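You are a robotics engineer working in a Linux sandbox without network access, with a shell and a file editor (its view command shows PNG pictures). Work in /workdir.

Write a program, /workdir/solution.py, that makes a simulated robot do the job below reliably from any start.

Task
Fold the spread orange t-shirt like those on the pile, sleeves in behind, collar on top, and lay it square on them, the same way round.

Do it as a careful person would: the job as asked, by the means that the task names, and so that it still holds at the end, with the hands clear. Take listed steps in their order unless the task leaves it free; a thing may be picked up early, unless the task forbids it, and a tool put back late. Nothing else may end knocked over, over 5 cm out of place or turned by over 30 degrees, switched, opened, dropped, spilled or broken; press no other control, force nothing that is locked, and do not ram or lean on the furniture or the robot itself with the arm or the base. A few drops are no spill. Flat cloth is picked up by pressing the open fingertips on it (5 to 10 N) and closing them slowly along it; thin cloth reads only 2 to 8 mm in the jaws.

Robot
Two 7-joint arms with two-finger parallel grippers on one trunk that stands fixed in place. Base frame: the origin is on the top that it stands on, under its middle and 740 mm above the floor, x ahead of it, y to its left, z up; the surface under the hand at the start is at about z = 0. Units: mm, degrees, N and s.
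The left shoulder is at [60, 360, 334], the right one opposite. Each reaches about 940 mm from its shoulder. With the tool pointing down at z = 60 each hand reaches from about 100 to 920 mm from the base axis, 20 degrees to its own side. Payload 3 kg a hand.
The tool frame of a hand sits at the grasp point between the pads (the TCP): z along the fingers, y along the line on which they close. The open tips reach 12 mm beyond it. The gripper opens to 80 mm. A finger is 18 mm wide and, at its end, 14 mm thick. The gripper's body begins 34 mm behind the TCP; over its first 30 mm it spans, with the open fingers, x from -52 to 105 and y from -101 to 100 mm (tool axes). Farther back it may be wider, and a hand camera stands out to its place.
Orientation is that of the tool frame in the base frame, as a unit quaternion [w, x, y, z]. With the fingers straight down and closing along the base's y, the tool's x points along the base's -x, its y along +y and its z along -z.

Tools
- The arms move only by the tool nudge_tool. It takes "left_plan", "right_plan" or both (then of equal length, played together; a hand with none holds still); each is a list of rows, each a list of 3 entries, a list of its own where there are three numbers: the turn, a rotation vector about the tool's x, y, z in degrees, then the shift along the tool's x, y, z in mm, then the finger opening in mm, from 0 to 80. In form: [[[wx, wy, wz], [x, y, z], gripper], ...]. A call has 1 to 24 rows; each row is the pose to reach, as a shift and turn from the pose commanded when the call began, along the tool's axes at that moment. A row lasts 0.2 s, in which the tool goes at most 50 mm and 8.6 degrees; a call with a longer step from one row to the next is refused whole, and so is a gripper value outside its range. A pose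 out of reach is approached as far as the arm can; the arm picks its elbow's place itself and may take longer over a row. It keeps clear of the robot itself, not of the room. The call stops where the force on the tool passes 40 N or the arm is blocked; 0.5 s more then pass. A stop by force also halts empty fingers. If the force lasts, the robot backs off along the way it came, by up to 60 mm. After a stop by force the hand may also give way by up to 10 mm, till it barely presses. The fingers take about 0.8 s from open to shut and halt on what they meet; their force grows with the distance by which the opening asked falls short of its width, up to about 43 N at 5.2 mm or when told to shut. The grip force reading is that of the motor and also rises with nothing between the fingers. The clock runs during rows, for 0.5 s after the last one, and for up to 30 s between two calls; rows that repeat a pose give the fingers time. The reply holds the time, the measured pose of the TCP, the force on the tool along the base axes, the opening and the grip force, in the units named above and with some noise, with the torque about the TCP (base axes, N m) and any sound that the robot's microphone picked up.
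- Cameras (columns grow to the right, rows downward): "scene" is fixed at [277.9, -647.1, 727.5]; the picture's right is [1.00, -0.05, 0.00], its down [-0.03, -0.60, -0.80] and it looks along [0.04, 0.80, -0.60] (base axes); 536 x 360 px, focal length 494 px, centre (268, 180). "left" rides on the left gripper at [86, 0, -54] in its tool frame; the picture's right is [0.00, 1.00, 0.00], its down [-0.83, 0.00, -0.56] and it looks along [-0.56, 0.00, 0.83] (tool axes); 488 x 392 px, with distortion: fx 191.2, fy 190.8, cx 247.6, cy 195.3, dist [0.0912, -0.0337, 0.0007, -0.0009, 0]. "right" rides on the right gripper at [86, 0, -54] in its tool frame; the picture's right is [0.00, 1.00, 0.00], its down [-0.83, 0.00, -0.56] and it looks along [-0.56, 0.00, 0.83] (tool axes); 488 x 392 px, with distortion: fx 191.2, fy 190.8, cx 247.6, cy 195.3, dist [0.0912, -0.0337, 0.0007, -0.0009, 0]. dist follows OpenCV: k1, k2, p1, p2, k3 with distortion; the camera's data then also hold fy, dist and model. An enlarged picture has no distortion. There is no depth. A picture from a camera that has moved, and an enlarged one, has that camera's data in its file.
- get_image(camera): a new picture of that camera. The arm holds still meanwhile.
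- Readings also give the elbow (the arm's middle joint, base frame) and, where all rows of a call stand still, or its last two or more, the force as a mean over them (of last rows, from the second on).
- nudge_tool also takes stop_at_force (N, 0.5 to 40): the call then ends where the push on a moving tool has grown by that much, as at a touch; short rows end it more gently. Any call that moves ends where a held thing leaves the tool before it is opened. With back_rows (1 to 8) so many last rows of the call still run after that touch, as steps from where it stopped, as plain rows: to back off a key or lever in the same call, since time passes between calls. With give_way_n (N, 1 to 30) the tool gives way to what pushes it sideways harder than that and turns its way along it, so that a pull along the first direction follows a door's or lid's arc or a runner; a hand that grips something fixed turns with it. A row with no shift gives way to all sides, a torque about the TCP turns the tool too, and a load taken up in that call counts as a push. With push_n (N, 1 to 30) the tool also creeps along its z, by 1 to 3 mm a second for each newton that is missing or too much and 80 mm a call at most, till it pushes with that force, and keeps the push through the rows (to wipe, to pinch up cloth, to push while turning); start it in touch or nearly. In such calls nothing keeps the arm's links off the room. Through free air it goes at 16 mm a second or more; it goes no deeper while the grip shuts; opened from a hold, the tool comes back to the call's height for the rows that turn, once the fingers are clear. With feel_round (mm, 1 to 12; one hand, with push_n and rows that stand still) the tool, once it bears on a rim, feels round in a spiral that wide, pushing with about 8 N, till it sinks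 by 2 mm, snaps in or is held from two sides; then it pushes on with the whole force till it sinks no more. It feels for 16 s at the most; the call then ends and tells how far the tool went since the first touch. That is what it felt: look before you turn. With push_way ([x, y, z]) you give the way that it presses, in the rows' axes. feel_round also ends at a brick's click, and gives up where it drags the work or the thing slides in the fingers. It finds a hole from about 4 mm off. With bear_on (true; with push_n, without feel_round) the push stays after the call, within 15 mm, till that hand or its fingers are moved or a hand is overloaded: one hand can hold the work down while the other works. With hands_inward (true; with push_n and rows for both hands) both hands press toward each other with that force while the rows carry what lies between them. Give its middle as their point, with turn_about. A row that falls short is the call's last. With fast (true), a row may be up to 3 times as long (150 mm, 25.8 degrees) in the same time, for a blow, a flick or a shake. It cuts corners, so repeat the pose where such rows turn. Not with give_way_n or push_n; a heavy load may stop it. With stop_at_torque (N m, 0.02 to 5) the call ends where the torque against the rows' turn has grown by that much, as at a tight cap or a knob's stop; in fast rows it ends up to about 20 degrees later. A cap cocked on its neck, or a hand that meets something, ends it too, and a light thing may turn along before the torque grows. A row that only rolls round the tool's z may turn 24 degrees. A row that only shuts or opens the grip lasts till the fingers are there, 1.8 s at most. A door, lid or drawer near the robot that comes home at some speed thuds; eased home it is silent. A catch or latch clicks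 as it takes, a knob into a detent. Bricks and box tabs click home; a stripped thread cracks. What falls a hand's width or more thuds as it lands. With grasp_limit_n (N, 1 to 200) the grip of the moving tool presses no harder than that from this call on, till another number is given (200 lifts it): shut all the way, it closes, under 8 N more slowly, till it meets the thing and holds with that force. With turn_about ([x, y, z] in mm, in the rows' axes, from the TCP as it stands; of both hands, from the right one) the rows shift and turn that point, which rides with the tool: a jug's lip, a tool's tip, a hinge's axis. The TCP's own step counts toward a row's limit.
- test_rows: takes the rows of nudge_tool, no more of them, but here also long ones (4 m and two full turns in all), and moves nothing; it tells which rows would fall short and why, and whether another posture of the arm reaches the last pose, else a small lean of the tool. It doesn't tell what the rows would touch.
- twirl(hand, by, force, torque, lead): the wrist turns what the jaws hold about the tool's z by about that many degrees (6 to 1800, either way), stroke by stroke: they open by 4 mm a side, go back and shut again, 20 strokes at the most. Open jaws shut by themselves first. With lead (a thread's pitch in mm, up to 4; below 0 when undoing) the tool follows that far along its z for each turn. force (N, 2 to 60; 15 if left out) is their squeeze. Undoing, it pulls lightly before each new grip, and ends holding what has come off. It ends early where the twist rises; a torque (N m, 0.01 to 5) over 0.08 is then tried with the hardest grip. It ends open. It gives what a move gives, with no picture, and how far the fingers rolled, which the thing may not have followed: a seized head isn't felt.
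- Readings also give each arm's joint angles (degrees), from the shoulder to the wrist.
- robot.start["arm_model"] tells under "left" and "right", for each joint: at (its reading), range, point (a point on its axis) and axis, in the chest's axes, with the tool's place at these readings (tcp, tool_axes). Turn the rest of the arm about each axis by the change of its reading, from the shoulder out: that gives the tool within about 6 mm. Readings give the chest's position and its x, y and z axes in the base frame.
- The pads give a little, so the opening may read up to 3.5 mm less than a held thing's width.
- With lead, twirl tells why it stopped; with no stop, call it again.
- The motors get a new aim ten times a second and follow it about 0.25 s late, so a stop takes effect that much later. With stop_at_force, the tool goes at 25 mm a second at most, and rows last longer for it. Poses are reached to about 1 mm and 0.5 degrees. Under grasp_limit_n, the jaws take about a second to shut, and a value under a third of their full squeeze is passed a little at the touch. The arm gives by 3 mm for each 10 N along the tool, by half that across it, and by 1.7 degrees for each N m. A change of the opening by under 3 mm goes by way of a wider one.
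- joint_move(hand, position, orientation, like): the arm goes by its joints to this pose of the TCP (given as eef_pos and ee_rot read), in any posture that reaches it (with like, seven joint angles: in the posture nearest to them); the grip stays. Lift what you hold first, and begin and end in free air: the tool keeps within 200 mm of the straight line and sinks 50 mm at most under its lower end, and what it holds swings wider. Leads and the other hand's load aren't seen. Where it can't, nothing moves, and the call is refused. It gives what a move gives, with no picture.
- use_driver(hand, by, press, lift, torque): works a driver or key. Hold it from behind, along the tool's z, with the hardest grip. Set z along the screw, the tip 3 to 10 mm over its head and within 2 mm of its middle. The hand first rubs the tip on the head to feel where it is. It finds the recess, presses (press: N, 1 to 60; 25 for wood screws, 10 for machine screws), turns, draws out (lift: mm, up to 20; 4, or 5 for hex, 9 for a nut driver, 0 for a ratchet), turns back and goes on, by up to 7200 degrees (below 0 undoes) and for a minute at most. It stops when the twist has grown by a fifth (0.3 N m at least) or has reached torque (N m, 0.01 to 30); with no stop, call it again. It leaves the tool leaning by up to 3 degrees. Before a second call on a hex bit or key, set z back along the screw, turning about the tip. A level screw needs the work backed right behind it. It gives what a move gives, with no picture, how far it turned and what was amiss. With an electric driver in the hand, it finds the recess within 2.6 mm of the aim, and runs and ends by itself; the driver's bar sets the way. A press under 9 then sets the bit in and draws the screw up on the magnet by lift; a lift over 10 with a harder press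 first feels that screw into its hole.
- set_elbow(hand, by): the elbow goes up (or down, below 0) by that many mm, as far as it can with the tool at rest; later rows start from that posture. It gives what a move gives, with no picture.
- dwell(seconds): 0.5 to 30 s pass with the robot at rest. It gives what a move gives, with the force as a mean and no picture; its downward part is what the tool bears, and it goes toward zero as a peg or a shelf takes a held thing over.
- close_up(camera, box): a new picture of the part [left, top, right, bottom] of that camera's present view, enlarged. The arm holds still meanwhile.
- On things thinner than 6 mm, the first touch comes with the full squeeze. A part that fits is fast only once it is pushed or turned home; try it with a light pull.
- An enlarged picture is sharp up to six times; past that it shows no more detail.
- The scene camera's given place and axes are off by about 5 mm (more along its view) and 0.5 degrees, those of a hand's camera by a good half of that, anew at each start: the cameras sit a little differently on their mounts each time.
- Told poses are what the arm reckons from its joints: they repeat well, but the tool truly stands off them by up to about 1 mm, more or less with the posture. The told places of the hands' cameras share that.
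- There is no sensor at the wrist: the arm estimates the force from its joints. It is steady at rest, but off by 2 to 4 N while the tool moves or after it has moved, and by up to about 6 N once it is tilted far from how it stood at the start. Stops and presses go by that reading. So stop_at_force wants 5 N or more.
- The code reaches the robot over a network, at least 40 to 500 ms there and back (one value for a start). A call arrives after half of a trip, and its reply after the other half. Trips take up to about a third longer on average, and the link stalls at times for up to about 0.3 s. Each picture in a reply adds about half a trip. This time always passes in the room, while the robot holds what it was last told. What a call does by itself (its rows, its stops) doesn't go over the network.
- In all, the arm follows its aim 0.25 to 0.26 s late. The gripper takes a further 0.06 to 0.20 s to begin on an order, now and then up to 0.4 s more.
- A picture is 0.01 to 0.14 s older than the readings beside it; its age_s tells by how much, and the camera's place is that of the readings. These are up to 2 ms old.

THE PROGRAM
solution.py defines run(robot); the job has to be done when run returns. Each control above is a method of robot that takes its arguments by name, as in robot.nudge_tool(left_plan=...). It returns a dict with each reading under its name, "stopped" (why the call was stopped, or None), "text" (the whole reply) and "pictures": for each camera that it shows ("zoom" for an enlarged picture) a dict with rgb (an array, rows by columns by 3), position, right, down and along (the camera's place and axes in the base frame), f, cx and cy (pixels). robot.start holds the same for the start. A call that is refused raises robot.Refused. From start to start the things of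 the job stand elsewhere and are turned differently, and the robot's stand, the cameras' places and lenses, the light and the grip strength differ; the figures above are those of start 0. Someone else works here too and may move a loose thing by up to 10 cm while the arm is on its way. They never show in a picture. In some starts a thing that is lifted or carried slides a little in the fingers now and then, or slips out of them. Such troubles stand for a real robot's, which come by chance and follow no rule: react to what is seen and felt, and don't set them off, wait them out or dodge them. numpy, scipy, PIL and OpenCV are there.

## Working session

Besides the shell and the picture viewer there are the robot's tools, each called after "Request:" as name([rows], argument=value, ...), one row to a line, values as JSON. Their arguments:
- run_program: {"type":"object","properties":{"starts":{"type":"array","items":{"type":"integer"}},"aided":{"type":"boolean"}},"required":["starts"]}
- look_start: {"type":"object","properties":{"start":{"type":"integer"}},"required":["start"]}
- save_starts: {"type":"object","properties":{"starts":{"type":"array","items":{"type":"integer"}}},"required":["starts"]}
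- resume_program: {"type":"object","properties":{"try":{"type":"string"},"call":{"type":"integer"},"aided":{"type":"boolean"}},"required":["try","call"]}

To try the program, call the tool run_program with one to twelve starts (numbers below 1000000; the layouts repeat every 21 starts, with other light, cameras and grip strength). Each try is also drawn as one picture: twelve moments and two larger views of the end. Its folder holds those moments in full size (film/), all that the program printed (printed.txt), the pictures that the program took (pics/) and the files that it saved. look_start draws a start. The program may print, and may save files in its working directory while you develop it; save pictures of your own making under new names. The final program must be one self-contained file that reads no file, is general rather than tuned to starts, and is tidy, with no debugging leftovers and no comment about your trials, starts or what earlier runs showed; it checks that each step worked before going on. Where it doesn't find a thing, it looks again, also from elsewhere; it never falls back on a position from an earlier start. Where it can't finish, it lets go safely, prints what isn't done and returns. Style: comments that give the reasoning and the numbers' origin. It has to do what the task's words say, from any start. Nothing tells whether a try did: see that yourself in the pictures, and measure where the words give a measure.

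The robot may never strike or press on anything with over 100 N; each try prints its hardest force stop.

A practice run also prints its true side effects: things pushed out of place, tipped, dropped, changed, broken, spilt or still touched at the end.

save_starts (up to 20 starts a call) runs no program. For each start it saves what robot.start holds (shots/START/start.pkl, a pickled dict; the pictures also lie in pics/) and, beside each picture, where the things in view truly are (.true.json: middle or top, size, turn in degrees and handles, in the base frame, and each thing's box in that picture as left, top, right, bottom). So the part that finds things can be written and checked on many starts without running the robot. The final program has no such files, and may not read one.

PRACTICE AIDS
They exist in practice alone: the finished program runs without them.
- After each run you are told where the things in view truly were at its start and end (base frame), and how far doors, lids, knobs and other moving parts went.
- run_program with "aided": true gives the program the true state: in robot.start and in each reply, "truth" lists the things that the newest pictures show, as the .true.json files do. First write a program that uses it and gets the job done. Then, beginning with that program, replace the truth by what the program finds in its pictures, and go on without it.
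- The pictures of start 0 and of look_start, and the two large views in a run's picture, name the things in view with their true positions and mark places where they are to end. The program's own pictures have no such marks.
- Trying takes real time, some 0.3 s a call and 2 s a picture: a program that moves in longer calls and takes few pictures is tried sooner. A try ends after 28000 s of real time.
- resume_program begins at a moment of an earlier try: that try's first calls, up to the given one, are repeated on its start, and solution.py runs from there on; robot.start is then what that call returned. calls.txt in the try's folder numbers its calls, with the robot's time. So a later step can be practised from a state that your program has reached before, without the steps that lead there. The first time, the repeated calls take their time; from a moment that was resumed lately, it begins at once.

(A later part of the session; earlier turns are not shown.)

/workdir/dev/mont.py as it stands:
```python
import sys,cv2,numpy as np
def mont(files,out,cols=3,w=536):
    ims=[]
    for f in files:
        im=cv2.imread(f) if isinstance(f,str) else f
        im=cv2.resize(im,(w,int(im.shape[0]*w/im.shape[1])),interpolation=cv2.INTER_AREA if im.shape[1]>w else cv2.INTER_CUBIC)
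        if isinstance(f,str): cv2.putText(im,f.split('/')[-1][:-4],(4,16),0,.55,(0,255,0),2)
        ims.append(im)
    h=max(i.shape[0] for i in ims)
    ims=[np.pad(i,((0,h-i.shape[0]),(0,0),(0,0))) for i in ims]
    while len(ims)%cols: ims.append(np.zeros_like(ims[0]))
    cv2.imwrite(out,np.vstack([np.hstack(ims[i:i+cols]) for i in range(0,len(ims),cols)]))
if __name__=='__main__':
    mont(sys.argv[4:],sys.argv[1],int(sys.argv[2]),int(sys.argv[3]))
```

View /workdir/dev/m2.png

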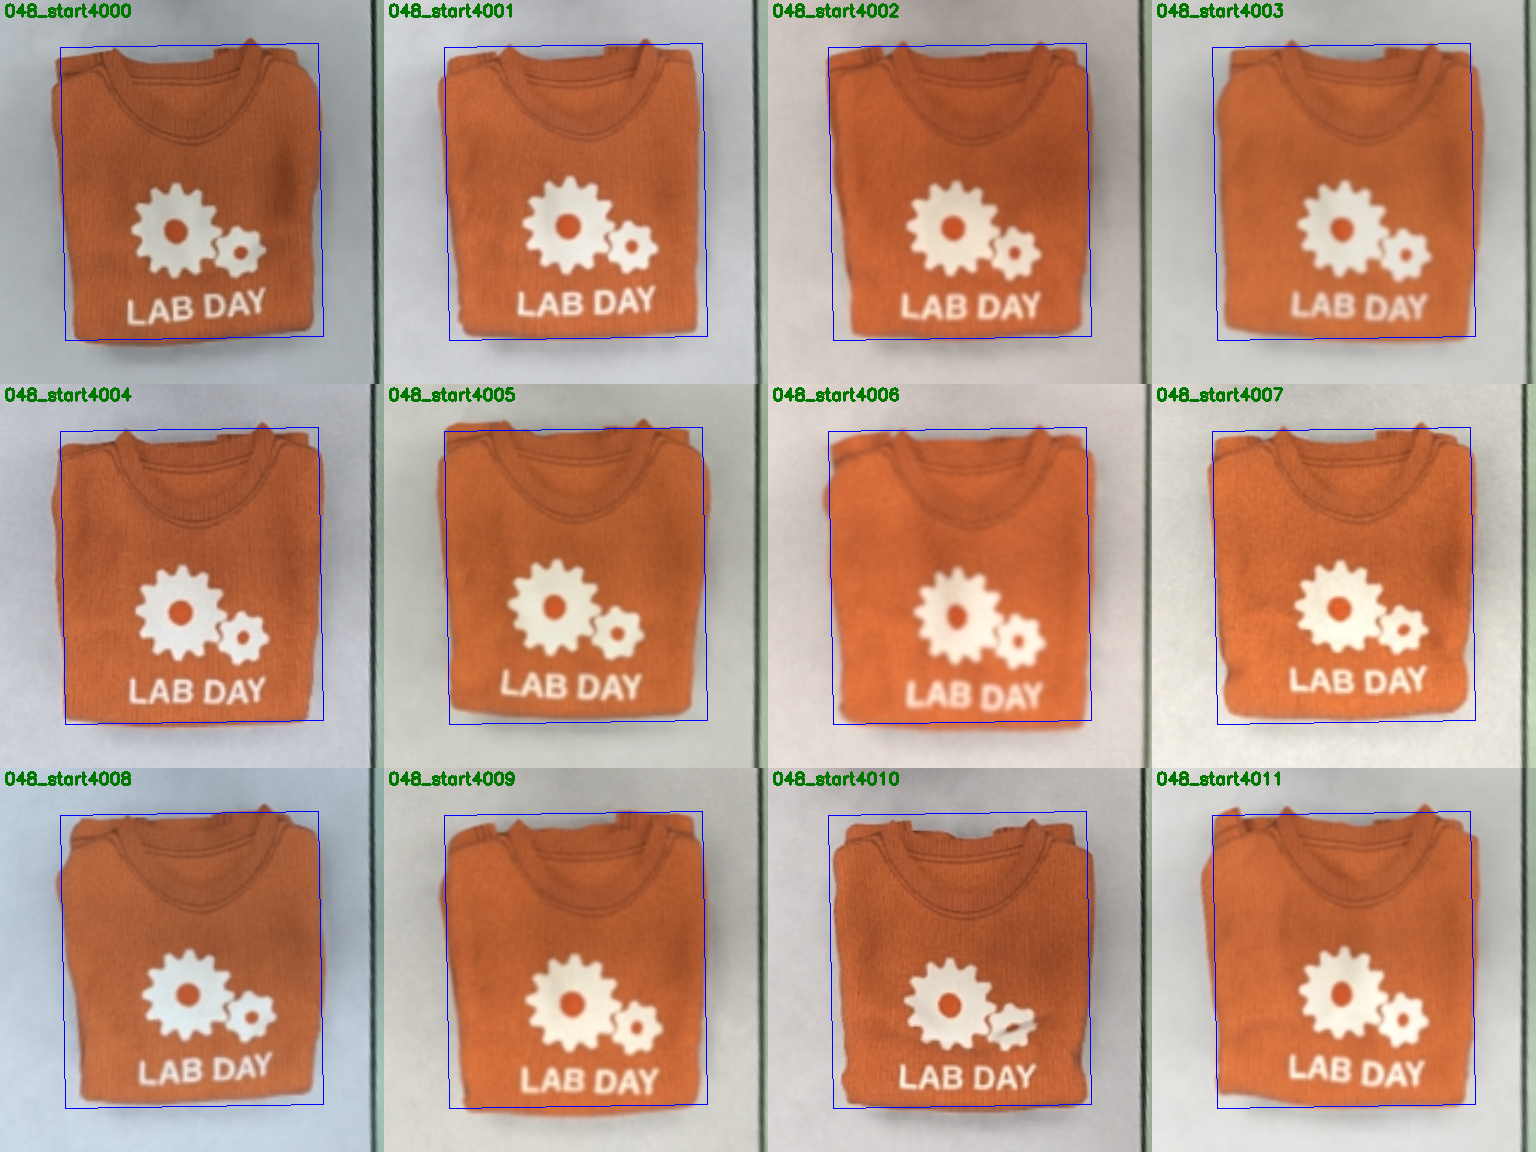

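View /workdir/dev/m.png

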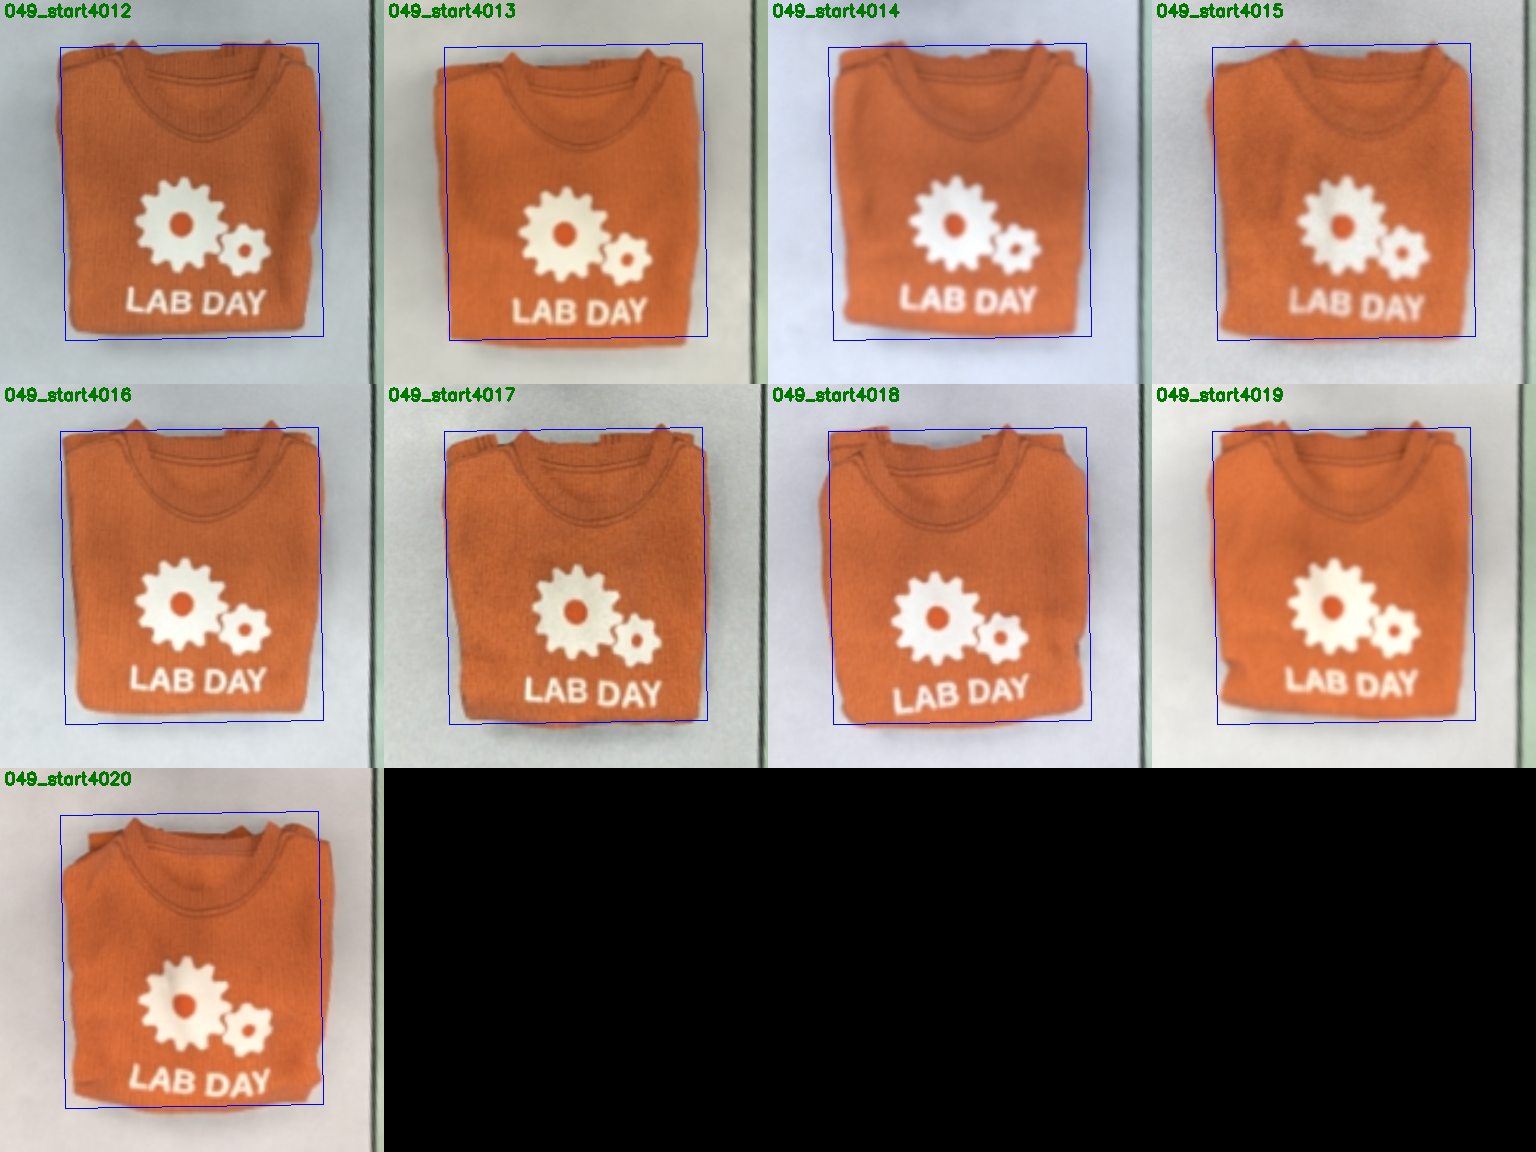

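```bash
cd /workdir && cmp solution.py dev/main.py && wc -l solution.py && cat solution.py | head -420
```

```text
738 solution.py
"""Folds the spread t-shirt like those on the pile and lays it square on them.

The shirt lies face up and has to end face up, so every fold goes underneath: two
hands pinch up the fold line, lift it till the part beyond it hangs free, and lay it
down so that this part is trapped below. After measuring the pile, the steps are:

  1. draw the shirt to where both hands can reach its fold lines;
  2. fold one side under, then the other, leaving a strip as wide as the pile;
  3. turn the strip on the table (the arms would cross in a half turn in the air);
  4. pick it up across its middle, so that it hangs halved, and lay it on the pile;
  5. press its fold flat, and pat its shoulders in if they overhang.

A fresh picture decides which step comes next. So each step is checked before the next
one, and is done again if it failed or if someone has moved the shirt.

Units are mm, degrees and N. On a garment, "a" runs toward the collar and "l" to the
left of that. A hand's pose is (x, y, z, yaw, tilt, roll); a station is both hands' poses.
"""

from contextlib import suppress
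from dataclasses import dataclass

import cv2
import numpy as np
from scipy.spatial.transform import Rotation
from scipy.stats import theilslopes

HANDS = ("left", "right")
MOST_STEPS = 14      # twice the seven that are needed, measuring and last look included
MOST_TRIES = 4       # a setback that comes this often is no longer chance
NEAT = 25            # the task's limit for the size and for each edge
STICKING_OUT = 15    # and for any part that sticks out

# --- The gripper ---
OPEN = 80
PRESS = 7            # the middle of the 5 to 10 N that pick up cloth
FINGER = 18          # a finger's width
TIPS = 12            # how far the fingertips reach past the TCP
TOUCH_Z = TIPS + 8   # leaves room for the cloth and a little air
HOVER_Z = 110        # clear of raised folds, with the cloth in view of the hand cameras
EMPTY = 1.0          # cloth reads 2 mm or more in the jaws

# --- The cameras ---
LOOK_TILT = 18       # turns the part of the picture that is free of fingers straight down
FREE_ROWS = 0.62     # the share of a hand camera's picture that lies above its fingers
TABLE_VIEW = 610     # camera heights; that part reaches 0.54 of the height to all sides
PILE_VIEW = 420
ORANGE = 0.125       # (R - G) / (R + G + B): half way between the cloth and a grey top
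CLOTH_Z = 4          # the edge of cloth that lies on the table
FOLD_Z = 11          # a folded shirt is about 22 mm thick, and widest half way up
MOVED = 18           # three times what a camera is off by
GRID_X = np.arange(-100, 760, dtype=np.float32)     # the top and a margin, at 1 mm
GRID_Y = np.arange(-520, 760, dtype=np.float32)
GRID_ORIGIN = np.array([GRID_X[0], GRID_Y[0]], float)

# --- Places that suit the arms ---
# The left hand holds the hem. Its camera (105 mm out) must pass the robot's post; it must
# keep off the right arm's foot in the first fold, and off its own shoulder in the second.
HEM_X, HEM_Y = 132, -35
TURN_AT = np.array([420.0, -10.0])     # the middle of the turned strip
OVER_TABLE = (340, -30)                # a camera here sees all that both arms reach
OVER_LEFT = (440, 440)                 # and here the left arm's own side
# Out of the other camera's view. A hand that comes within 330 mm of its own shoulder
# makes the elbow swing round, so the left one goes to the hem by way of a gate.
PARKED = {"left": (460, 280, 280, 0, 0, 0), "right": (480, -260, 280, 0, 0, 0)}
GATE = (330, 60, 190, 0, 0, 0)

# --- The side folds ---
SIDE_BITE = 36       # gathers a ridge that holds, yet narrow enough for a crisp fold
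ROLL = 4             # a fold's round edge ends this far outside the pinched line
SPREAD = 13          # the strip widens by this much as its layers are halved and pressed

# --- Halving ---
# The top layer must draw the flaps below it into the jaws, or they would fall open in
# the air. That takes the widest bite, and hands well inside the strip's edges.
HALVING_BITE = 76
HALVING_GAP = 120
HALVING_HOLD = 5.5   # the top layer alone reads about 4 mm, with a flap 7 mm or more
LEANS = (20, 24)     # so that the wrists pass; the right one is at the end of its reach
TAUT = 10            # takes up the slack between the pinches, which would narrow the fold
HEM_EXTRA = 6        # the fold lies this far above the middle: the hem ends at the collar
SPRING = 6           # a patted edge springs back by this much; a deeper pat would crease it


class Trouble(Exception):
    """A step did not work out."""


# ------------------------------------------------------------------------- geometry

def heading(yaw):
    return np.array([np.cos(np.radians(yaw)), np.sin(np.radians(yaw))])


def near(angle, reference):
    """The same direction, told within half a turn of the reference."""
    return (angle - reference + 180) % 360 + reference - 180


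def orientation(yaw, tilt, roll):
    """Fingers down; tilt points them toward the camera's side, roll at right angles to that."""
    return Rotation.from_euler("ZXY", [yaw, roll, 180 + tilt], degrees=True)


def pose(spot, z, yaw=0, tilt=0, roll=0):
    return (*spot, z, yaw, tilt, roll)


@dataclass
class Frame:
    """Axes a and l, flat on the table."""
    origin: np.ndarray
    yaw: float

    def at(self, a, l=0):
        return self.origin + a * heading(self.yaw) + l * heading(self.yaw + 90)

    def local(self, points):
        points = np.asarray(points) - self.origin
        return points @ heading(self.yaw), points @ heading(self.yaw + 90)

    def toward(self, other, share):
        return Frame(self.origin + share * (other.origin - self.origin),
                     self.yaw + share * (other.yaw - self.yaw))


# --------------------------------------------------------------------------- vision

def top_view(picture, z):
    """How orange the plane at height z looks, and where the picture shows it."""
    def component(axis):
        axis = np.asarray(picture[axis], np.float32)
        x, y, height = np.asarray(picture["position"], np.float32)
        return ((GRID_X - x) * axis[0])[:, None] + (GRID_Y - y) * axis[1] + (z - height) * axis[2]

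    depth = np.maximum(component("along"), 1)
    x, y = component("right") / depth, component("down") / depth
    r2 = np.minimum(x * x + y * y, 3)     # the lens model folds back outside the picture
    k1, k2, p1, p2, k3 = picture["dist"]
    radial = 1 + r2 * (k1 + r2 * (k2 + r2 * k3))
    u = picture["f"] * (x * radial + 2 * p1 * x * y + p2 * (r2 + 2 * x * x)) + picture["cx"] - 0.5
    v = picture["fy"] * (y * radial + 2 * p2 * x * y + p1 * (r2 + 2 * y * y)) + picture["cy"] - 0.5
    rgb = picture["rgb"].astype(np.float32)
    seen = (r2 < 3) & (u > 0) & (u < rgb.shape[1] - 1) & (v > 0) & (v < FREE_ROWS * rgb.shape[0])
    # A bright picture clips the red. On orange, red is to green about as green is to blue.
    red, green, blue = np.moveaxis(rgb, 2, 0)
    rgb[..., 0] = np.where(red > 245, np.maximum(red, green ** 2 / (blue + 1)), red)
    rgb = cv2.remap(rgb, u.astype(np.float32), v.astype(np.float32), cv2.INTER_LINEAR)
    score = (rgb[..., 0] - rgb[..., 1]) / (rgb.sum(axis=2) + 20)    # 20 keeps dark grain out
    return cv2.GaussianBlur(score, (0, 0), 1) * seen, seen


def filled(outline):
    mask = np.zeros((len(GRID_X), len(GRID_Y)), np.uint8)
    cv2.fillPoly(mask, [np.round(outline - GRID_ORIGIN)[:, ::-1].astype(np.int32)], 1)
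    return mask


@dataclass
class Garment:
    """An orange patch as seen from above."""
    outline: np.ndarray
    middle: np.ndarray
    logo: np.ndarray      # the middle of the white print on its chest; None if none shows
    whole: bool           # nothing of it is cut off by the picture's edge
    eye: np.ndarray       # where the camera was

    def far_end(self):
        """The bearing from the print to the end that is farthest from it.

        That is the hem, or the collar once the shirt is halved.
        """
        # Most of the outline runs along or across the garment. Taken four times, the
        # bearings of all those pieces (20 mm long, to even out the grid) agree.
        x, y = (np.roll(self.outline, 20, axis=0) - self.outline).T
        axis = np.degrees(np.angle(np.exp(4j * np.arctan2(y, x)).sum())) / 4
        return max(axis + np.arange(0, 360, 90),
                   key=lambda yaw: Frame(self.logo, yaw).local(self.outline)[0].max())


def nearest(picture, z, spot):
    """The orange patch of a garment's size that lies nearest to a spot, or None."""
    score, seen = top_view(picture, z)
    rim = cv2.erode(seen.astype(np.uint8), np.ones((5, 5)), borderValue=0) == 0
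    found = []
    for contour in cv2.findContours((score > ORANGE).astype(np.uint8), cv2.RETR_EXTERNAL,
                                    cv2.CHAIN_APPROX_NONE)[0]:
        if cv2.contourArea(contour) < 150 ** 2:     # half of a folded shirt
            continue
        cells = contour[:, 0, ::-1]
        outline = cells + GRID_ORIGIN
        inside = cv2.erode(filled(outline), np.ones((15, 15))) > 0    # past the blurred edge
        white = np.argwhere(inside & (score < ORANGE))
        # The print covers about 70 cm2; a much larger pale area would be glare.
        logo = white.mean(axis=0) + GRID_ORIGIN if 500 < len(white) < 14000 else None
        # Print that reaches a fold can notch the outline, but not its hull.
        hull = cv2.moments(cv2.convexHull(outline.astype(np.float32)))
        found.append(Garment(outline, np.array([hull["m10"], hull["m01"]]) / hull["m00"], logo,
                             not rim[cells[:, 0], cells[:, 1]].any(), picture["position"]))
    # A patch that is farther off than 300 mm is the other garment.
    found = [garment for garment in found if np.linalg.norm(garment.middle - spot) < 300]
    return min(found, key=lambda garment: np.linalg.norm(garment.middle - spot), default=None)


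def outline_height(one, other):
    """The height at which two views of a garment, both taken for z = 0, coincide."""
    slant = np.subtract(*((view.eye[:2] - view.middle) / view.eye[2] for view in (one, other)))
    return (other.middle - one.middle) @ slant / (slant @ slant)


class Shape:
    """A garment's outline in its own axes, with a = 0 at the end opposite the collar.

    The a axis follows its middle line (along=0.5) or its right edge (0).
    """

    def __init__(self, garment, yaw, along=0.5):
        self.outline = garment.outline
        self.frame = Frame(garment.middle, yaw)
        for _ in range(4):
            self._take_edges()
            # A fit by medians, so that a sleeve does not pull the line aside.
            slope, offset = theilslopes(self.right + along * self.widths, self.cuts,
                                        method="joint")[:2]
            self.frame = Frame(self.frame.at(0, offset),
                               self.frame.yaw + np.degrees(np.arctan(slope)))
        self._take_edges()
        self.logo = np.array(self.frame.local(garment.logo))

    def _take_edges(self):
        a, _ = self.frame.local(self.outline)
        self.frame = Frame(self.frame.at(a.min()), self.frame.yaw)
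        self.a, self.l = self.frame.local(self.outline)
        self.length = self.a.max()
        # The corners are round, and the shoulders slope over the last 40 mm.
        self.cuts = np.linspace(25, self.length - 45, 25)
        crossings = [self.l[abs(self.a - a) < 1.5] for a in self.cuts]
        self.right = np.array([l.min() for l in crossings])
        self.left = np.array([l.max() for l in crossings])
        self.widths = self.left - self.right

    def ends(self, l):
        """Where a line along the garment enters and leaves it."""
        a = self.a[abs(self.l - l) < 1.5]
        if not len(a) or np.ptp(a) < 0.8 * self.length:
            raise Trouble("a fold line does not run over the whole shirt")
        return a.min(), a.max()

    def centre(self):
        return Frame(self.frame.at(self.length / 2, np.median(self.left + self.right) / 2),
                     self.frame.yaw)


def drift(picture, outline, z, region=True):
    """How far a garment has shifted from its outline, judged by the part in view."""
    score, seen = top_view(picture, z)
    votes = np.where(score > ORANGE, 1, -1) * (seen & region)
    reach = 120    # things are moved by 100 mm at the most
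    votes = np.pad(votes[::2, ::2].astype(np.float32), reach // 2)
    fit = cv2.matchTemplate(votes, filled(outline)[::2, ::2].astype(np.float32), cv2.TM_CCORR)
    shifts = np.moveaxis(np.indices(fit.shape), 0, -1) * 2 - reach
    # Where the view cannot tell shifts apart, the shortest one wins.
    fit -= 3 * np.linalg.norm(shifts, axis=2)
    return shifts[np.unravel_index(fit.argmax(), fit.shape)].astype(float)


# ----------------------------------------------------------------------------- arms

class Arms:
    """Both arms, moved together along straight lines between stations."""

    def __init__(self, robot):
        self.robot = robot
        self.now = robot.start
        self.opening = OPEN
        self.trail = []       # the stations passed since cloth was picked up

    def _measured(self, hand):
        w, x, y, z = self.now[hand + "_ee_rot"]
        return np.array(self.now[hand + "_eef_pos"], float), Rotation.from_quat([x, y, z, w])

    def station(self):
        poses = []
        # The left wrist has most of its travel clockwise, the right one anticlockwise.
        for hand, mid_travel in zip(HANDS, (-45, 90)):
            position, rotation = self._measured(hand)
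            yaw, roll, tilt = (rotation * orientation(0, 0, 0).inv()).as_euler("ZXY", degrees=True)
            poses.append([*position, near(yaw, mid_travel), tilt, roll])
        return np.array(poses)

    def thinnest_hold(self):
        return min(self.now[hand + "_width"] for hand in HANDS)

    def _plan(self, hand, poses):
        position, rotation = self._measured(hand)
        back = rotation.inv()
        return [[(back * orientation(*row[3:])).as_rotvec(degrees=True).tolist(),
                 back.apply(row[:3] - position).tolist(), self.opening] for row in poses]

    def _play(self, rows, exact=True, **options):
        left, right = (self._plan(hand, rows[:, i]) for i, hand in enumerate(HANDS))
        self.now = self.robot.nudge_tool(left_plan=left, right_plan=right, **options)
        misses = rows - self.station()
        distances = np.linalg.norm(misses[..., :3], axis=2).max(axis=1)
        if self.trail:
            self.trail += list(rows[:distances.argmin() + 1])
            if self.thinnest_hold() < EMPTY:
                raise Trouble("the cloth slipped from a hand")
        if self.now["stopped"]:
            raise Trouble(f"a move was stopped: {self.now['stopped']}")
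        # Eight times what a pose is reached to, which allows for give under a press.
        if exact and (distances[-1] > 8 or abs(misses[-1, :, 3:]).max() > 4):
            raise Trouble("a hand fell short of its place")

    def move(self, *stations, step=44, opening=None, **options):
        """Goes through the stations, within the limits of a row (50 mm, 8.6 degrees)."""
        if opening is not None:
            self.opening = opening
        rows, last = [], self.station()
        for station in stations:
            change = np.asarray(station, float) - last
            count = int(np.ceil(max(np.linalg.norm(change[:, :3], axis=1).max() / step,
                                    np.linalg.norm(change[:, 3:], axis=1).max() / 7.6, 0.1)))
            rows += [last + change * (i + 1) / count for i in range(count)]
            last = rows[-1]
        for part in np.array_split(np.array(rows), -(-len(rows) // 24)):    # 24 rows a call
            self._play(part, **options)

    def reaches(self, hand, target):
        plan = self._plan(hand, np.array([target]))
        return "every row is in reach" in self.robot.test_rows(**{hand + "_plan": plan})["text"]

    def stay(self, opening, rows=1, **options):
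        self.opening = opening
        plan = [[[0, 0, 0], [0, 0, 0], opening]] * rows
        self.now = self.robot.nudge_tool(left_plan=plan, right_plan=plan, **options)

    def rise(self, by, **options):
        self.move(self.station() + (0, 0, by, 0, 0, 0), **options)

    def press(self):
        """Creeps down the last few mm, till both hands bear on the cloth."""
        for _ in range(10):    # 20 mm at the slowest creep, twice what a height is off by
            heights = self.station()[:, 2]
            self.stay(self.opening, rows=3, push_n=PRESS)
            forces = np.array([self.now[hand + "_contact_force"][2] for hand in HANDS])
            # The force reads up to 4 N off, so a hand that sinks no more counts as well.
            if np.all((forces > 0.6 * PRESS) | (heights - self.station()[:, 2] < 0.4)):
                return
        raise Trouble("the fingers do not bear on the cloth")

    def pinch(self, least):
        """Picks up a ridge of cloth in each hand; it must read least mm in the jaws."""
        bite = self.opening
        self.press()
        self.stay(0, push_n=PRESS)
        if self.now["stopped"]:    # a stop by force halts the fingers half way
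            self.stay(0, push_n=PRESS)
        if self.thinnest_hold() < least:
            self.stay(bite, push_n=PRESS)    # opening under pressure spreads the ridge again
            raise Trouble("a pinch holds too little cloth")
        self.trail = [self.station() + (0, 0, 8, 0, 0, 0)]    # the way back ends off the table

    def release(self, opening):
        self.trail = []
        self.stay(opening)

    def let_go(self):
        """Takes held cloth back the way it came, opens the hands and lifts them clear."""
        way_back, self.trail = self.trail[::-1], []
        if way_back:
            with suppress(Trouble, self.robot.Refused):
                self.move(*way_back, exact=False)
        self.release(max(self.opening, 30))
        if self.station()[:, 2].min() < HOVER_Z:
            with suppress(Trouble, self.robot.Refused):
                self.rise(60, exact=False)


# -------------------------------------------------------------------------- the job

def looking(spot, height, yaw):
    """The hand's pose that puts its camera (at 86, 0, -54 on the tool) over a spot."""
    camera = orientation(yaw, LOOK_TILT, 0).apply([86, 0, -54])
    return pose(spot - camera[:2], height - camera[2], yaw, LOOK_TILT)


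def across(frame, a, z, leans=LEANS, gap=HALVING_GAP, pitch=0):
    """Both hands on a line across the garment, gap apart, with their cameras outward.

    The wrists are wider than the gap, so the hands lean away from each other.
    With pitch, the fingers of both point toward the collar's end.
    """
    return np.array([pose(frame.at(a, -gap / 2), z, frame.yaw + 90, -leans[0], -pitch),
                     pose(frame.at(a, gap / 2), z, frame.yaw + 270, -leans[1], pitch)])


class Job:
    def __init__(self, robot):
        self.robot = robot
        self.arms = Arms(robot)
        self.camera_fix = {hand: np.zeros(2) for hand in HANDS}    # turns with the hand
        self.seeming_shift = np.zeros(2)
        self.pile = self.pile_rim = self.pile_top = None
        self.on_pile = self.patted = False
        self.left_to_do = "the shirt is not folded"

    # --- Looking ---

    def picture(self, hand):
        return self.robot.get_image(camera=hand)["pictures"][hand]

    def look(self, hand, spot, height, z, yaw=0):
        """Finds the garment nearest to a spot, looking from higher up and aside if need be."""
        spot = np.array(spot, float)
        fix = Frame(np.zeros(2), yaw).at(*self.camera_fix[hand])
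        for aside in ((0, 0), (0, 0), (60, -100), (-40, 100)):
            self.arms.move([looking(spot + aside, height, yaw) if name == hand else PARKED[name]
                            for name in HANDS], opening=OPEN)
            picture = self.picture(hand)
```

```bash
cd /workdir && ls runs/049_start4020 runs/049_start4020/film runs/049_start4020/pics | head -120; cat runs/049_start4020/printed.txt; cat dev/strips.py; ls dev
```

```text
runs/049_start4020:
calls.txt
film
film.png
pics
printed.txt
solution.py

runs/049_start4020/film:
00_0s.png
01_14s.png
02_34s.png
03_47s.png
04_59s.png
05_77s.png
06_89s.png
07_108s.png
08_122s.png
09_137s.png
10_166s.png
11_180s.png

runs/049_start4020/pics:
000_left.json
000_left.png
000_right.json
000_right.png
000_scene.json
000_scene.png
002_right.json
002_right.png
005_right.json
005_right.png
008_left.json
008_left.png
010_left.json
010_left.png
012_left.json
012_left.png
015_left.json
015_left.png
018_left.json
018_left.png
020_left.json
020_left.png
023_right.json
023_right.png
025_left.json
025_left.png
033_right.json
033_right.png
035_left.json
035_left.png
048_right.json
048_right.png
050_left.json
050_left.png
063_right.json
063_right.png
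067_left.json
067_left.png
074_right.json
074_right.png
077_left.json
077_left.png
081_left.json
081_left.png
090_left.json
090_left.png
111_left.json
111_left.png
123_left.json
123_left.png
The shirt lies folded on the pile.
import sys,glob,cv2,numpy as np
sys.path.insert(0,'/workdir/dev')
from geo import *
from mont import mont
import main as M
ims=[]
for d in sys.argv[1:]:
    fs=sorted(glob.glob(d+'/pics/*_right.png'))[3:]
    out=[]; strip=None
    for f in fs:
        c=load(f)
        g=M.nearest(c,4,np.array([340,-30.]))
        if g is None or g.logo is None: continue
        yaw=M.near(g.far_end()+180,0)
        _,l=M.Frame(g.logo,yaw).local(g.outline)
        ro,lo=np.array([-l.min(),l.max()])>207/2+50
        s=M.Shape(g,yaw,along=0.5 if ro==lo else 0)
        if not ro and lo: out.append(f'half: hem {s.frame.origin.round()} yaw {s.frame.yaw:.1f} w {s.widths[[0,8,14]].round()} logo {s.logo[1]:.0f}')
        if not ro and not lo:
            out.append(f'strip w {s.widths[[0,8,16,24]].round()} yaw {s.frame.yaw:.1f} len {s.length:.0f}')
            if strip is None: strip=c
    print(d[-4:],' | '.join(out))
    if strip is not None:
        im=ortho(strip,4,(100,660),(-190,130),res=1/0.7,grid=False); cv2.putText(im,d[-4:],(4,16),0,.55,(0,120,0),2); ims.append(im)
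n=7
while len(ims)%n: ims.append(ims[0]*0)
cv2.imwrite('/workdir/dev/m.png',np.vstack([np.hstack(ims[i:i+n]) for i in range(0,len(ims),n)]))
dbg.py
dry.py
e1.py
e2.py
e3.py
e4.py
e5.py
e6.py
e7.py
e8.py
e9.py
edges.py
fin.py
final_v5.py
final_v6.py
final_v7.py
geo.py
hook.py
hook_side.py
lay.py
lay2.py
levels.pkl
levels.py
lib0.py
m.png
m2.png
main.py
main_v1.py
main_v2.py
main_v3.py
main_v4.py
mainv.py
meas.py
mont.py
regress.py
scenes0.png
scenes1.png
scoreview.py
seq.py
strips.py
t1.py
t2.py
t3.py
t4.py
tab.py
tuck1.py
var.py
vars.py
vis0.py
x.py
```

```bash
cd /workdir && sed -n 420,740p solution.py
```

```text
            picture = self.picture(hand)
            picture = {**picture, "position": np.add(picture["position"], (*fix, 0))}
            garment = nearest(picture, z, spot)
            if garment and garment.whole and garment.logo is not None:
                return garment
            if garment:    # go over the part that shows, as far as the arm reaches
                spot = np.clip(garment.middle, (280, spot[1] - 150), (480, spot[1] + 150))
            height = min(height + 60, 640)    # as high as the arms hold a camera here
        raise Trouble("a garment is not to be seen whole, with its print on top")

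    def check_unmoved(self, shape, z):
        """With the hands above the cloth: does it still lie where it was measured?"""
        shift = drift(self.picture("left"), shape.outline, z)
        # This view is slanted, so thick cloth can seem shifted. A shift that shows
        # again after the shirt was measured afresh is of that kind.
        known, self.seeming_shift = self.seeming_shift, np.zeros(2)
        if min(np.linalg.norm(shift), np.linalg.norm(shift - known)) > MOVED:
            self.seeming_shift = shift
            raise Trouble("the shirt seems to have been moved")

    def calibrate(self, hand, spot, height, z, yaws):
        """Two views, half a turn apart, miss a garment by as much to opposite sides."""
        first, second = (self.look(hand, spot, height, z, yaw).middle for yaw in yaws)
        error = np.array(Frame(second, yaws[0]).local(first)) / 2
        if np.linalg.norm(error) > MOVED:
            raise Trouble("a garment has been moved")
        self.camera_fix[hand] -= error
        return (first + second) / 2

    def survey(self):
        """Corrects both cameras and measures the pile."""
        self.calibrate("right", OVER_TABLE, TABLE_VIEW, CLOTH_Z, (0, 180))
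        spot = self.look("left", OVER_LEFT, PILE_VIEW, 0).middle
        # The outline is taken at the height that the camera itself finds for it, so that
        # the camera's error along its view does not scale the pile.
        self.pile_rim = outline_height(*(self.look("left", spot + (0, aside), PILE_VIEW, 0)
                                         for aside in (-100, 100)))
        if not 0 < self.pile_rim < 150:    # no pile of shirts gives such a height
            raise Trouble("the pile has been moved")
        spot = self.calibrate("left", spot, PILE_VIEW, self.pile_rim, (90, -90))
        self.pile_top = self.pile_rim + 7    # a fold's half thickness, once it bears a load
        self.locate_pile(spot)

    def locate_pile(self, spot):
        garment = self.look("left", spot, PILE_VIEW, self.pile_rim)
        self.pile = Shape(garment, near(garment.far_end(), -180))

    # --- Moving the shirt on the table ---

    def draw_into_place(self, shirt, goal):
        """Drags the spread shirt by the end that leads, since pulled cloth stays flat."""
        # The fingers bear just below the shoulders or above the hem, well inside the sides.
        a = shirt.length - 57 if shirt.frame.origin[0] < HEM_X + 12 else 45
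        l = 0.74 * shirt.widths[0] / 2

        def hands(frame, z):
            return [pose(frame.at(a, side * l), height, frame.yaw)
                    for side, height in zip((1, -1), np.broadcast_to(z, 2))]

        self.arms.move(hands(shirt.frame, HOVER_Z), opening=30)
        self.check_unmoved(shirt, CLOTH_Z)
        self.arms.move(hands(shirt.frame, TOUCH_Z - 2))
        self.arms.press()
        # The pads grip cloth better than the table does, so a light press takes it along.
        self.arms.move(hands(goal, self.arms.station()[:, 2]), step=12, push_n=5)
        self.arms.rise(60)

    def slide(self, shape, goal):
        """Shifts and turns the folded shirt under pressed, wide open fingers at both ends."""
        start = shape.centre()
        # The hands bear 70 mm inside the ends, and the near one stays clear of the post.
        arm = shape.length / 2 - max(70, HEM_X + 30 - shape.frame.origin[0])
        bulge = 25 * abs(goal.yaw - start.yaw) / 90    # keeps a turning end off the far edge

        def hands(share, z):
            frame, z = start.toward(goal, share), np.broadcast_to(z, 2)
            inward = (bulge * np.sin(np.pi * share), 0)
            return [pose(frame.at(-arm) - inward, z[0], frame.yaw),
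                    pose(frame.at(arm) - inward, z[1], frame.yaw + 180)]

        # The right hand makes its half turn high up, where its wrist has room for it.
        ways_in = [GATE if start.yaw > -45 else PARKED["left"], pose((560, -30), 300, 90)]
        self.arms.move(ways_in, hands(0, HOVER_Z), opening=OPEN)
        self.check_unmoved(shape, FOLD_Z)
        self.arms.move(hands(0, TOUCH_Z + 1))
        self.arms.press()
        z = self.arms.station()[:, 2]
        self.arms.move(*[hands(share, z) for share in np.linspace(0, 1, 21)[1:]], push_n=6)
        self.arms.rise(70)

    # --- Folding ---

    def fold_under(self, shape, l, side, draw_taut):
        """Folds under what lies to one side (1 left, -1 right) of the line at l."""
        frame, (hem, shoulder) = shape.frame, shape.ends(l)
        ends = hem + 15, shoulder - 16     # half a finger's width and a margin inside the edges
        flap = (side * (shape.l - l)).max()

        def hands(inward, z, taut=1.5):
            # The near hand is tilted a little, or its wrist would have to swing round.
            return [pose(frame.at(a + out * taut, l - side * inward), z, frame.yaw, tilt)
                    for a, out, tilt in zip(ends, (-1, 1), (5, 0))]

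        self.arms.move([GATE, pose((560, -60), 300)], hands(0, HOVER_Z, 0), opening=SIDE_BITE)
        self.check_unmoved(shape, CLOTH_Z)
        # Right down onto the 3.5 mm of cloth: with its forearm upright, the left arm is so
        # stiff that creeping in from above would overshoot the press.
        self.arms.move(hands(0, TIPS + 3.5, 0))
        self.arms.pinch(least=EMPTY)
        # Up and inward at 45 degrees, the body peels off the table without being pulled
        # along, till the sleeve hangs free over the spot where its end is to lie.
        self.arms.move(hands(15, 50), hands(flap - 12, flap + 18), step=25)
        # On the way back, the sleeve's end catches on the table and the flap unrolls
        # beneath the body. A little overshoot draws the body smooth, but only in the
        # first fold: in the second it would pull the first one open.
        if draw_taut:
            way = [hands(flap - 49, flap - 9), hands(-5, 32), hands(-18, 24)]
        else:
            way = [hands(flap - 44, flap - 11), hands(5, 36), hands(-3, 28)]
        self.arms.move(*way, step=18)
        self.arms.release(30)
        self.arms.rise(55)

    def halve(self, strip):
        """Lifts the strip by its middle and carries it to the pile's collar end.

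        Returns how far apart the hands are.
        """
        fold = Frame(strip.centre().at(HEM_EXTRA), strip.frame.yaw)
        over = across(fold, 0, HOVER_Z + 20)
        # One hand comes in after the other, so that their bodies never sweep past each other.
        self.arms.move([PARKED["left"], pose(fold.at(0, 110), 300, 110)],
                       [pose(fold.at(-110, -110), 170, 0, -LEANS[0]), over[1]],
                       over, opening=HALVING_BITE)
        self.check_unmoved(strip, FOLD_Z)
        self.arms.move(across(fold, 0, TOUCH_Z + 2))
        self.arms.pinch(least=HALVING_HOLD)
        gap = np.linalg.norm(np.subtract(*self.arms.station()[:, :2])) + TAUT
        height = self.pile_top + strip.length / 2 + 24    # the ends pass over the pile
        self.arms.move(across(fold, 0, 60, gap=gap), across(fold, 0, height, gap=gap), step=25)
        goal = Frame(self.pile.frame.at(self.pile.length - 5), self.pile.frame.yaw)
        self.arms.move(*[across(fold.toward(goal, share), 0, height, gap=gap)
                         for share in np.linspace(0, 1, 21)[1:]])
        return gap

    def follow_pile(self):
        """With the shirt hanging over the pile's collar end: has the pile been moved?"""
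        pile = self.pile
        a, _ = pile.frame.local(np.stack(np.meshgrid(GRID_X, GRID_Y, indexing="ij"), axis=-1))
        unhidden = a < pile.length / 2
        shift = drift(self.picture("left"), pile.outline, self.pile_rim, unhidden)
        if np.linalg.norm(shift) > NEAT:    # this slanted view cannot tell a smaller shift
            pile.frame = Frame(pile.frame.origin + shift, pile.frame.yaw)

    def reaching_lean(self, least, frame, a, z, gap):
        """How far the right hand must lean for its arm to reach across to the pile."""
        for lean in range(least, 60, 2):
            if self.arms.reaches("right", across(frame, a, z, (0, lean), gap)[1]):
                return lean
        raise Trouble("the pile is out of reach")

    def lay_on_pile(self, half_length, gap):
        """Draws the hanging shirt over the pile's collar edge, which keeps both halves flat."""
        edge, top, height = self.pile.length, self.pile_top, self.arms.station()[0, 2]
        # The ridge in the jaws unrolls by half the bite when they open.
        end = (edge - half_length + HALVING_BITE) / 2
        # The right hand leans more as it reaches out. That swings the cloth about 2 mm
        # toward the left hand, which the path makes up for.
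        frame = Frame(self.pile.frame.at(0, 2), self.pile.frame.yaw)
        last = LEANS[0], self.reaching_lean(LEANS[1], frame, end - 3, top + 33, gap)
        # Slowly, so that the shirt does not swing. The pitch keeps the left wrist far
        # enough from its shoulder.
        self.arms.move(across(frame, edge + 27, height, LEANS, gap, pitch=18), step=12)

        # From here on, lifting the shirt again would only spoil it.
        self.arms.trail, self.on_pile = [], True
        self.left_to_do = "the shirt does not lie neatly on the pile"
        # The ends go down beside the pile. The hands then stay nearer to its edge than the
        # shirt is long, so the ends drape over that edge and come up on it last. Only then
        # does the fold sink to a shirt's thickness; dragged so low, it would shift the pile.
        self.arms.move(across(frame, edge + 20, height - 45, LEANS, gap, pitch=18),
                       across(frame, edge - 100, top + 150, LEANS, gap, pitch=15),
                       across(frame, end + 32, top + 55, last, gap, pitch=3),
                       across(frame, end, top + 46, last, gap),
                       across(frame, end, top + TIPS + 2 * FOLD_Z, last, gap), step=14)
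        self.arms.release(50)
        self.arms.move(across(frame, end - 3, top + 100, last, gap))
        self.press_fold(frame, end - 8)    # the fold's round end is highest just beyond the pinch

    def press_fold(self, frame, a):
        """Presses down the fold's corners, where the side folds bulge as they are bent.

        The fingers go straight down and up: a stroke would drag the top layer along.
        """
        top, gap = self.pile_top, np.ptp(self.pile.l) - 2.5 * FINGER    # well inside the sides
        leans = 0, self.reaching_lean(LEANS[1], frame, a, top, gap)
        self.arms.move(across(frame, a, top + 70, leans, gap), opening=20)
        self.arms.move(across(frame, a, top + TOUCH_Z + FOLD_Z, leans, gap), step=20)
        self.arms.press()
        self.arms.rise(70, step=20)

    def pat_sides(self):
        """Pats the shoulders in from both sides, with the fingertips just above the pile."""
        pile, top = self.pile, self.pile_top
        frame = Frame(pile.frame.at(0, (pile.l.min() + pile.l.max()) / 2), pile.frame.yaw)
        a, flush = pile.length - 58, np.ptp(pile.l) + FINGER    # the shoulders' widest part
        inside, outside, above = -30, NEAT + 10, top + 70       # clear of the shirt's edges
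        leans = 0, self.reaching_lean(0, frame, a, top + TIPS, flush + 2 * inside)

        def hands(aside, z):
            return across(frame, a, z, leans, flush + 2 * aside)

        # Fingers that met the pile would shift it, and the camera knows its height only to
        # 10 mm. So they feel for it: pressed, the shirt on it is some 12 mm thick, and they
        # pat a little over half way up that.
        ways_in = [pose(frame.at(a - 100, side * 200), 250, side * 45) for side in (-1, 1)]
        self.arms.move(ways_in, hands(inside, above), opening=44)
        self.arms.move(hands(inside, top + TOUCH_Z + FOLD_Z), step=20)
        self.arms.press()
        z = self.arms.station()[:, 2].mean() - 5
        self.arms.move(hands(inside, above), hands(outside, above), hands(outside, z), step=30)
        self.arms.move(hands(-SPRING, z), step=6)
        self.arms.move(hands(outside, z), hands(outside, above), ways_in, step=30)

    def look_at_pile(self):
        """The shirt on the pile, and how far its ends and sides stand out over the pile's."""
        pile = self.pile
        garment = self.look("left", pile.centre().origin, PILE_VIEW, self.pile_rim + 2 * FOLD_Z)
        a, l = pile.frame.local(garment.outline)
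        return garment, np.array([[-a.min(), a.max() - pile.length],
                                  [pile.l.min() - l.min(), l.max() - pile.l.max()]])

    def finish(self):
        """Tidies the shirt on the pile. Returns what is still amiss with it, or None."""
        garment, overhang = self.look_at_pile()
        # The sleeves sag while the shirt hangs, and that can spread its shoulders.
        if overhang[1].max() > STICKING_OUT / 2 and not self.patted:
            self.patted = True    # a second pat would add nothing
            self.pat_sides()
            garment, overhang = self.look_at_pile()
        if abs(overhang.sum(axis=1)).max() > NEAT:
            return "the shirt's size is not that of those on the pile"
        if abs(overhang).max() > NEAT:
            return "an edge of the shirt is not in line with the pile's"
        shape = Shape(garment, self.pile.frame.yaw)
        if abs(shape.l).max() - np.median(shape.widths) / 2 > STICKING_OUT:
            return "a part of the shirt sticks out"
        # The print shows that it lies face up and the same way round as those below it.
        if np.linalg.norm(self.pile.frame.local(garment.logo) - self.pile.logo) > NEAT:
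            return "the shirt's front does not lie as those on the pile"
        return None

    # --- The order of things ---

    def next_step(self):
        """Looks at the shirt and does what its state calls for."""
        garment = self.look("right", OVER_TABLE, TABLE_VIEW, CLOTH_Z)
        yaw, width = near(garment.far_end() + 180, 0), np.ptp(self.pile.l) - SPREAD
        _, l = Frame(garment.logo, yaw).local(garment.outline)
        # A spread sleeve reaches some 160 mm beyond the fold line.
        right_open, left_open = np.array([-l.min(), l.max()]) > width / 2 + 2 * NEAT
        shape = Shape(garment, yaw, along=0.5 if right_open == left_open else 0)
        hem, yaw = shape.frame.origin, shape.frame.yaw
        # Unhalved, it is twice as long as the pile; and the right side is folded first.
        if shape.length < 1.8 * self.pile.length or right_open > left_open:
            raise Trouble("the shirt does not lie flat")
        if not -135 < yaw < 45:
            raise Trouble("the shirt is turned so that the arms would cross")

        # Each fold follows the shirt as it lies. The bounds on its place are those
        # within which the arms can make that fold.
        if right_open:
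            goal = Frame(np.array([HEM_X, HEM_Y]), 0)
            if np.linalg.norm(goal.origin - hem) > 12 or abs(yaw) > 3:
                self.draw_into_place(shape, goal)
            else:
                self.fold_under(shape, ROLL - width / 2, side=-1, draw_taut=True)
        elif left_open:
            # The first fold has moved the middle of the cloth some 20 mm to the left.
            goal = Frame(np.array([HEM_X + shape.length / 2, HEM_Y + 20]), 0)
            along, aside = goal.local(shape.centre().origin)
            if abs(along) > 20 or abs(aside) > 50 or abs(yaw) > 8:
                self.slide(shape, goal)
            else:
                self.fold_under(shape, width - ROLL, side=1, draw_taut=False)
        elif abs(shape.widths - width).max() > 2 * NEAT:
            raise Trouble("the sides are not folded straight")
        elif np.linalg.norm(shape.centre().origin - TURN_AT) > 30 or abs(yaw + 90) > 8:
            self.slide(shape, Frame(TURN_AT, -90))
        else:
            self.left_to_do = "the shirt is not halved and not on the pile"
            self.locate_pile(self.pile.centre().origin)
            gap = self.halve(shape)
            self.follow_pile()
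            self.lay_on_pile(shape.length / 2, gap)

    def run(self):
        """Returns what is not done, or None."""
        setbacks = []
        for _ in range(MOST_STEPS):
            try:
                if self.pile is None:
                    self.survey()
                elif not self.on_pile:
                    self.next_step()
                else:
                    return self.finish()
            except (Trouble, self.robot.Refused) as trouble:
                print(f"Setback: {trouble}.")
                self.arms.let_go()
                setbacks.append(str(trouble))
                if setbacks.count(str(trouble)) == MOST_TRIES:
                    break
        return self.left_to_do


def run(robot):
    faults = Job(robot).run()
    print(f"Not done: {faults}." if faults else "The shirt lies folded on the pile.")
```

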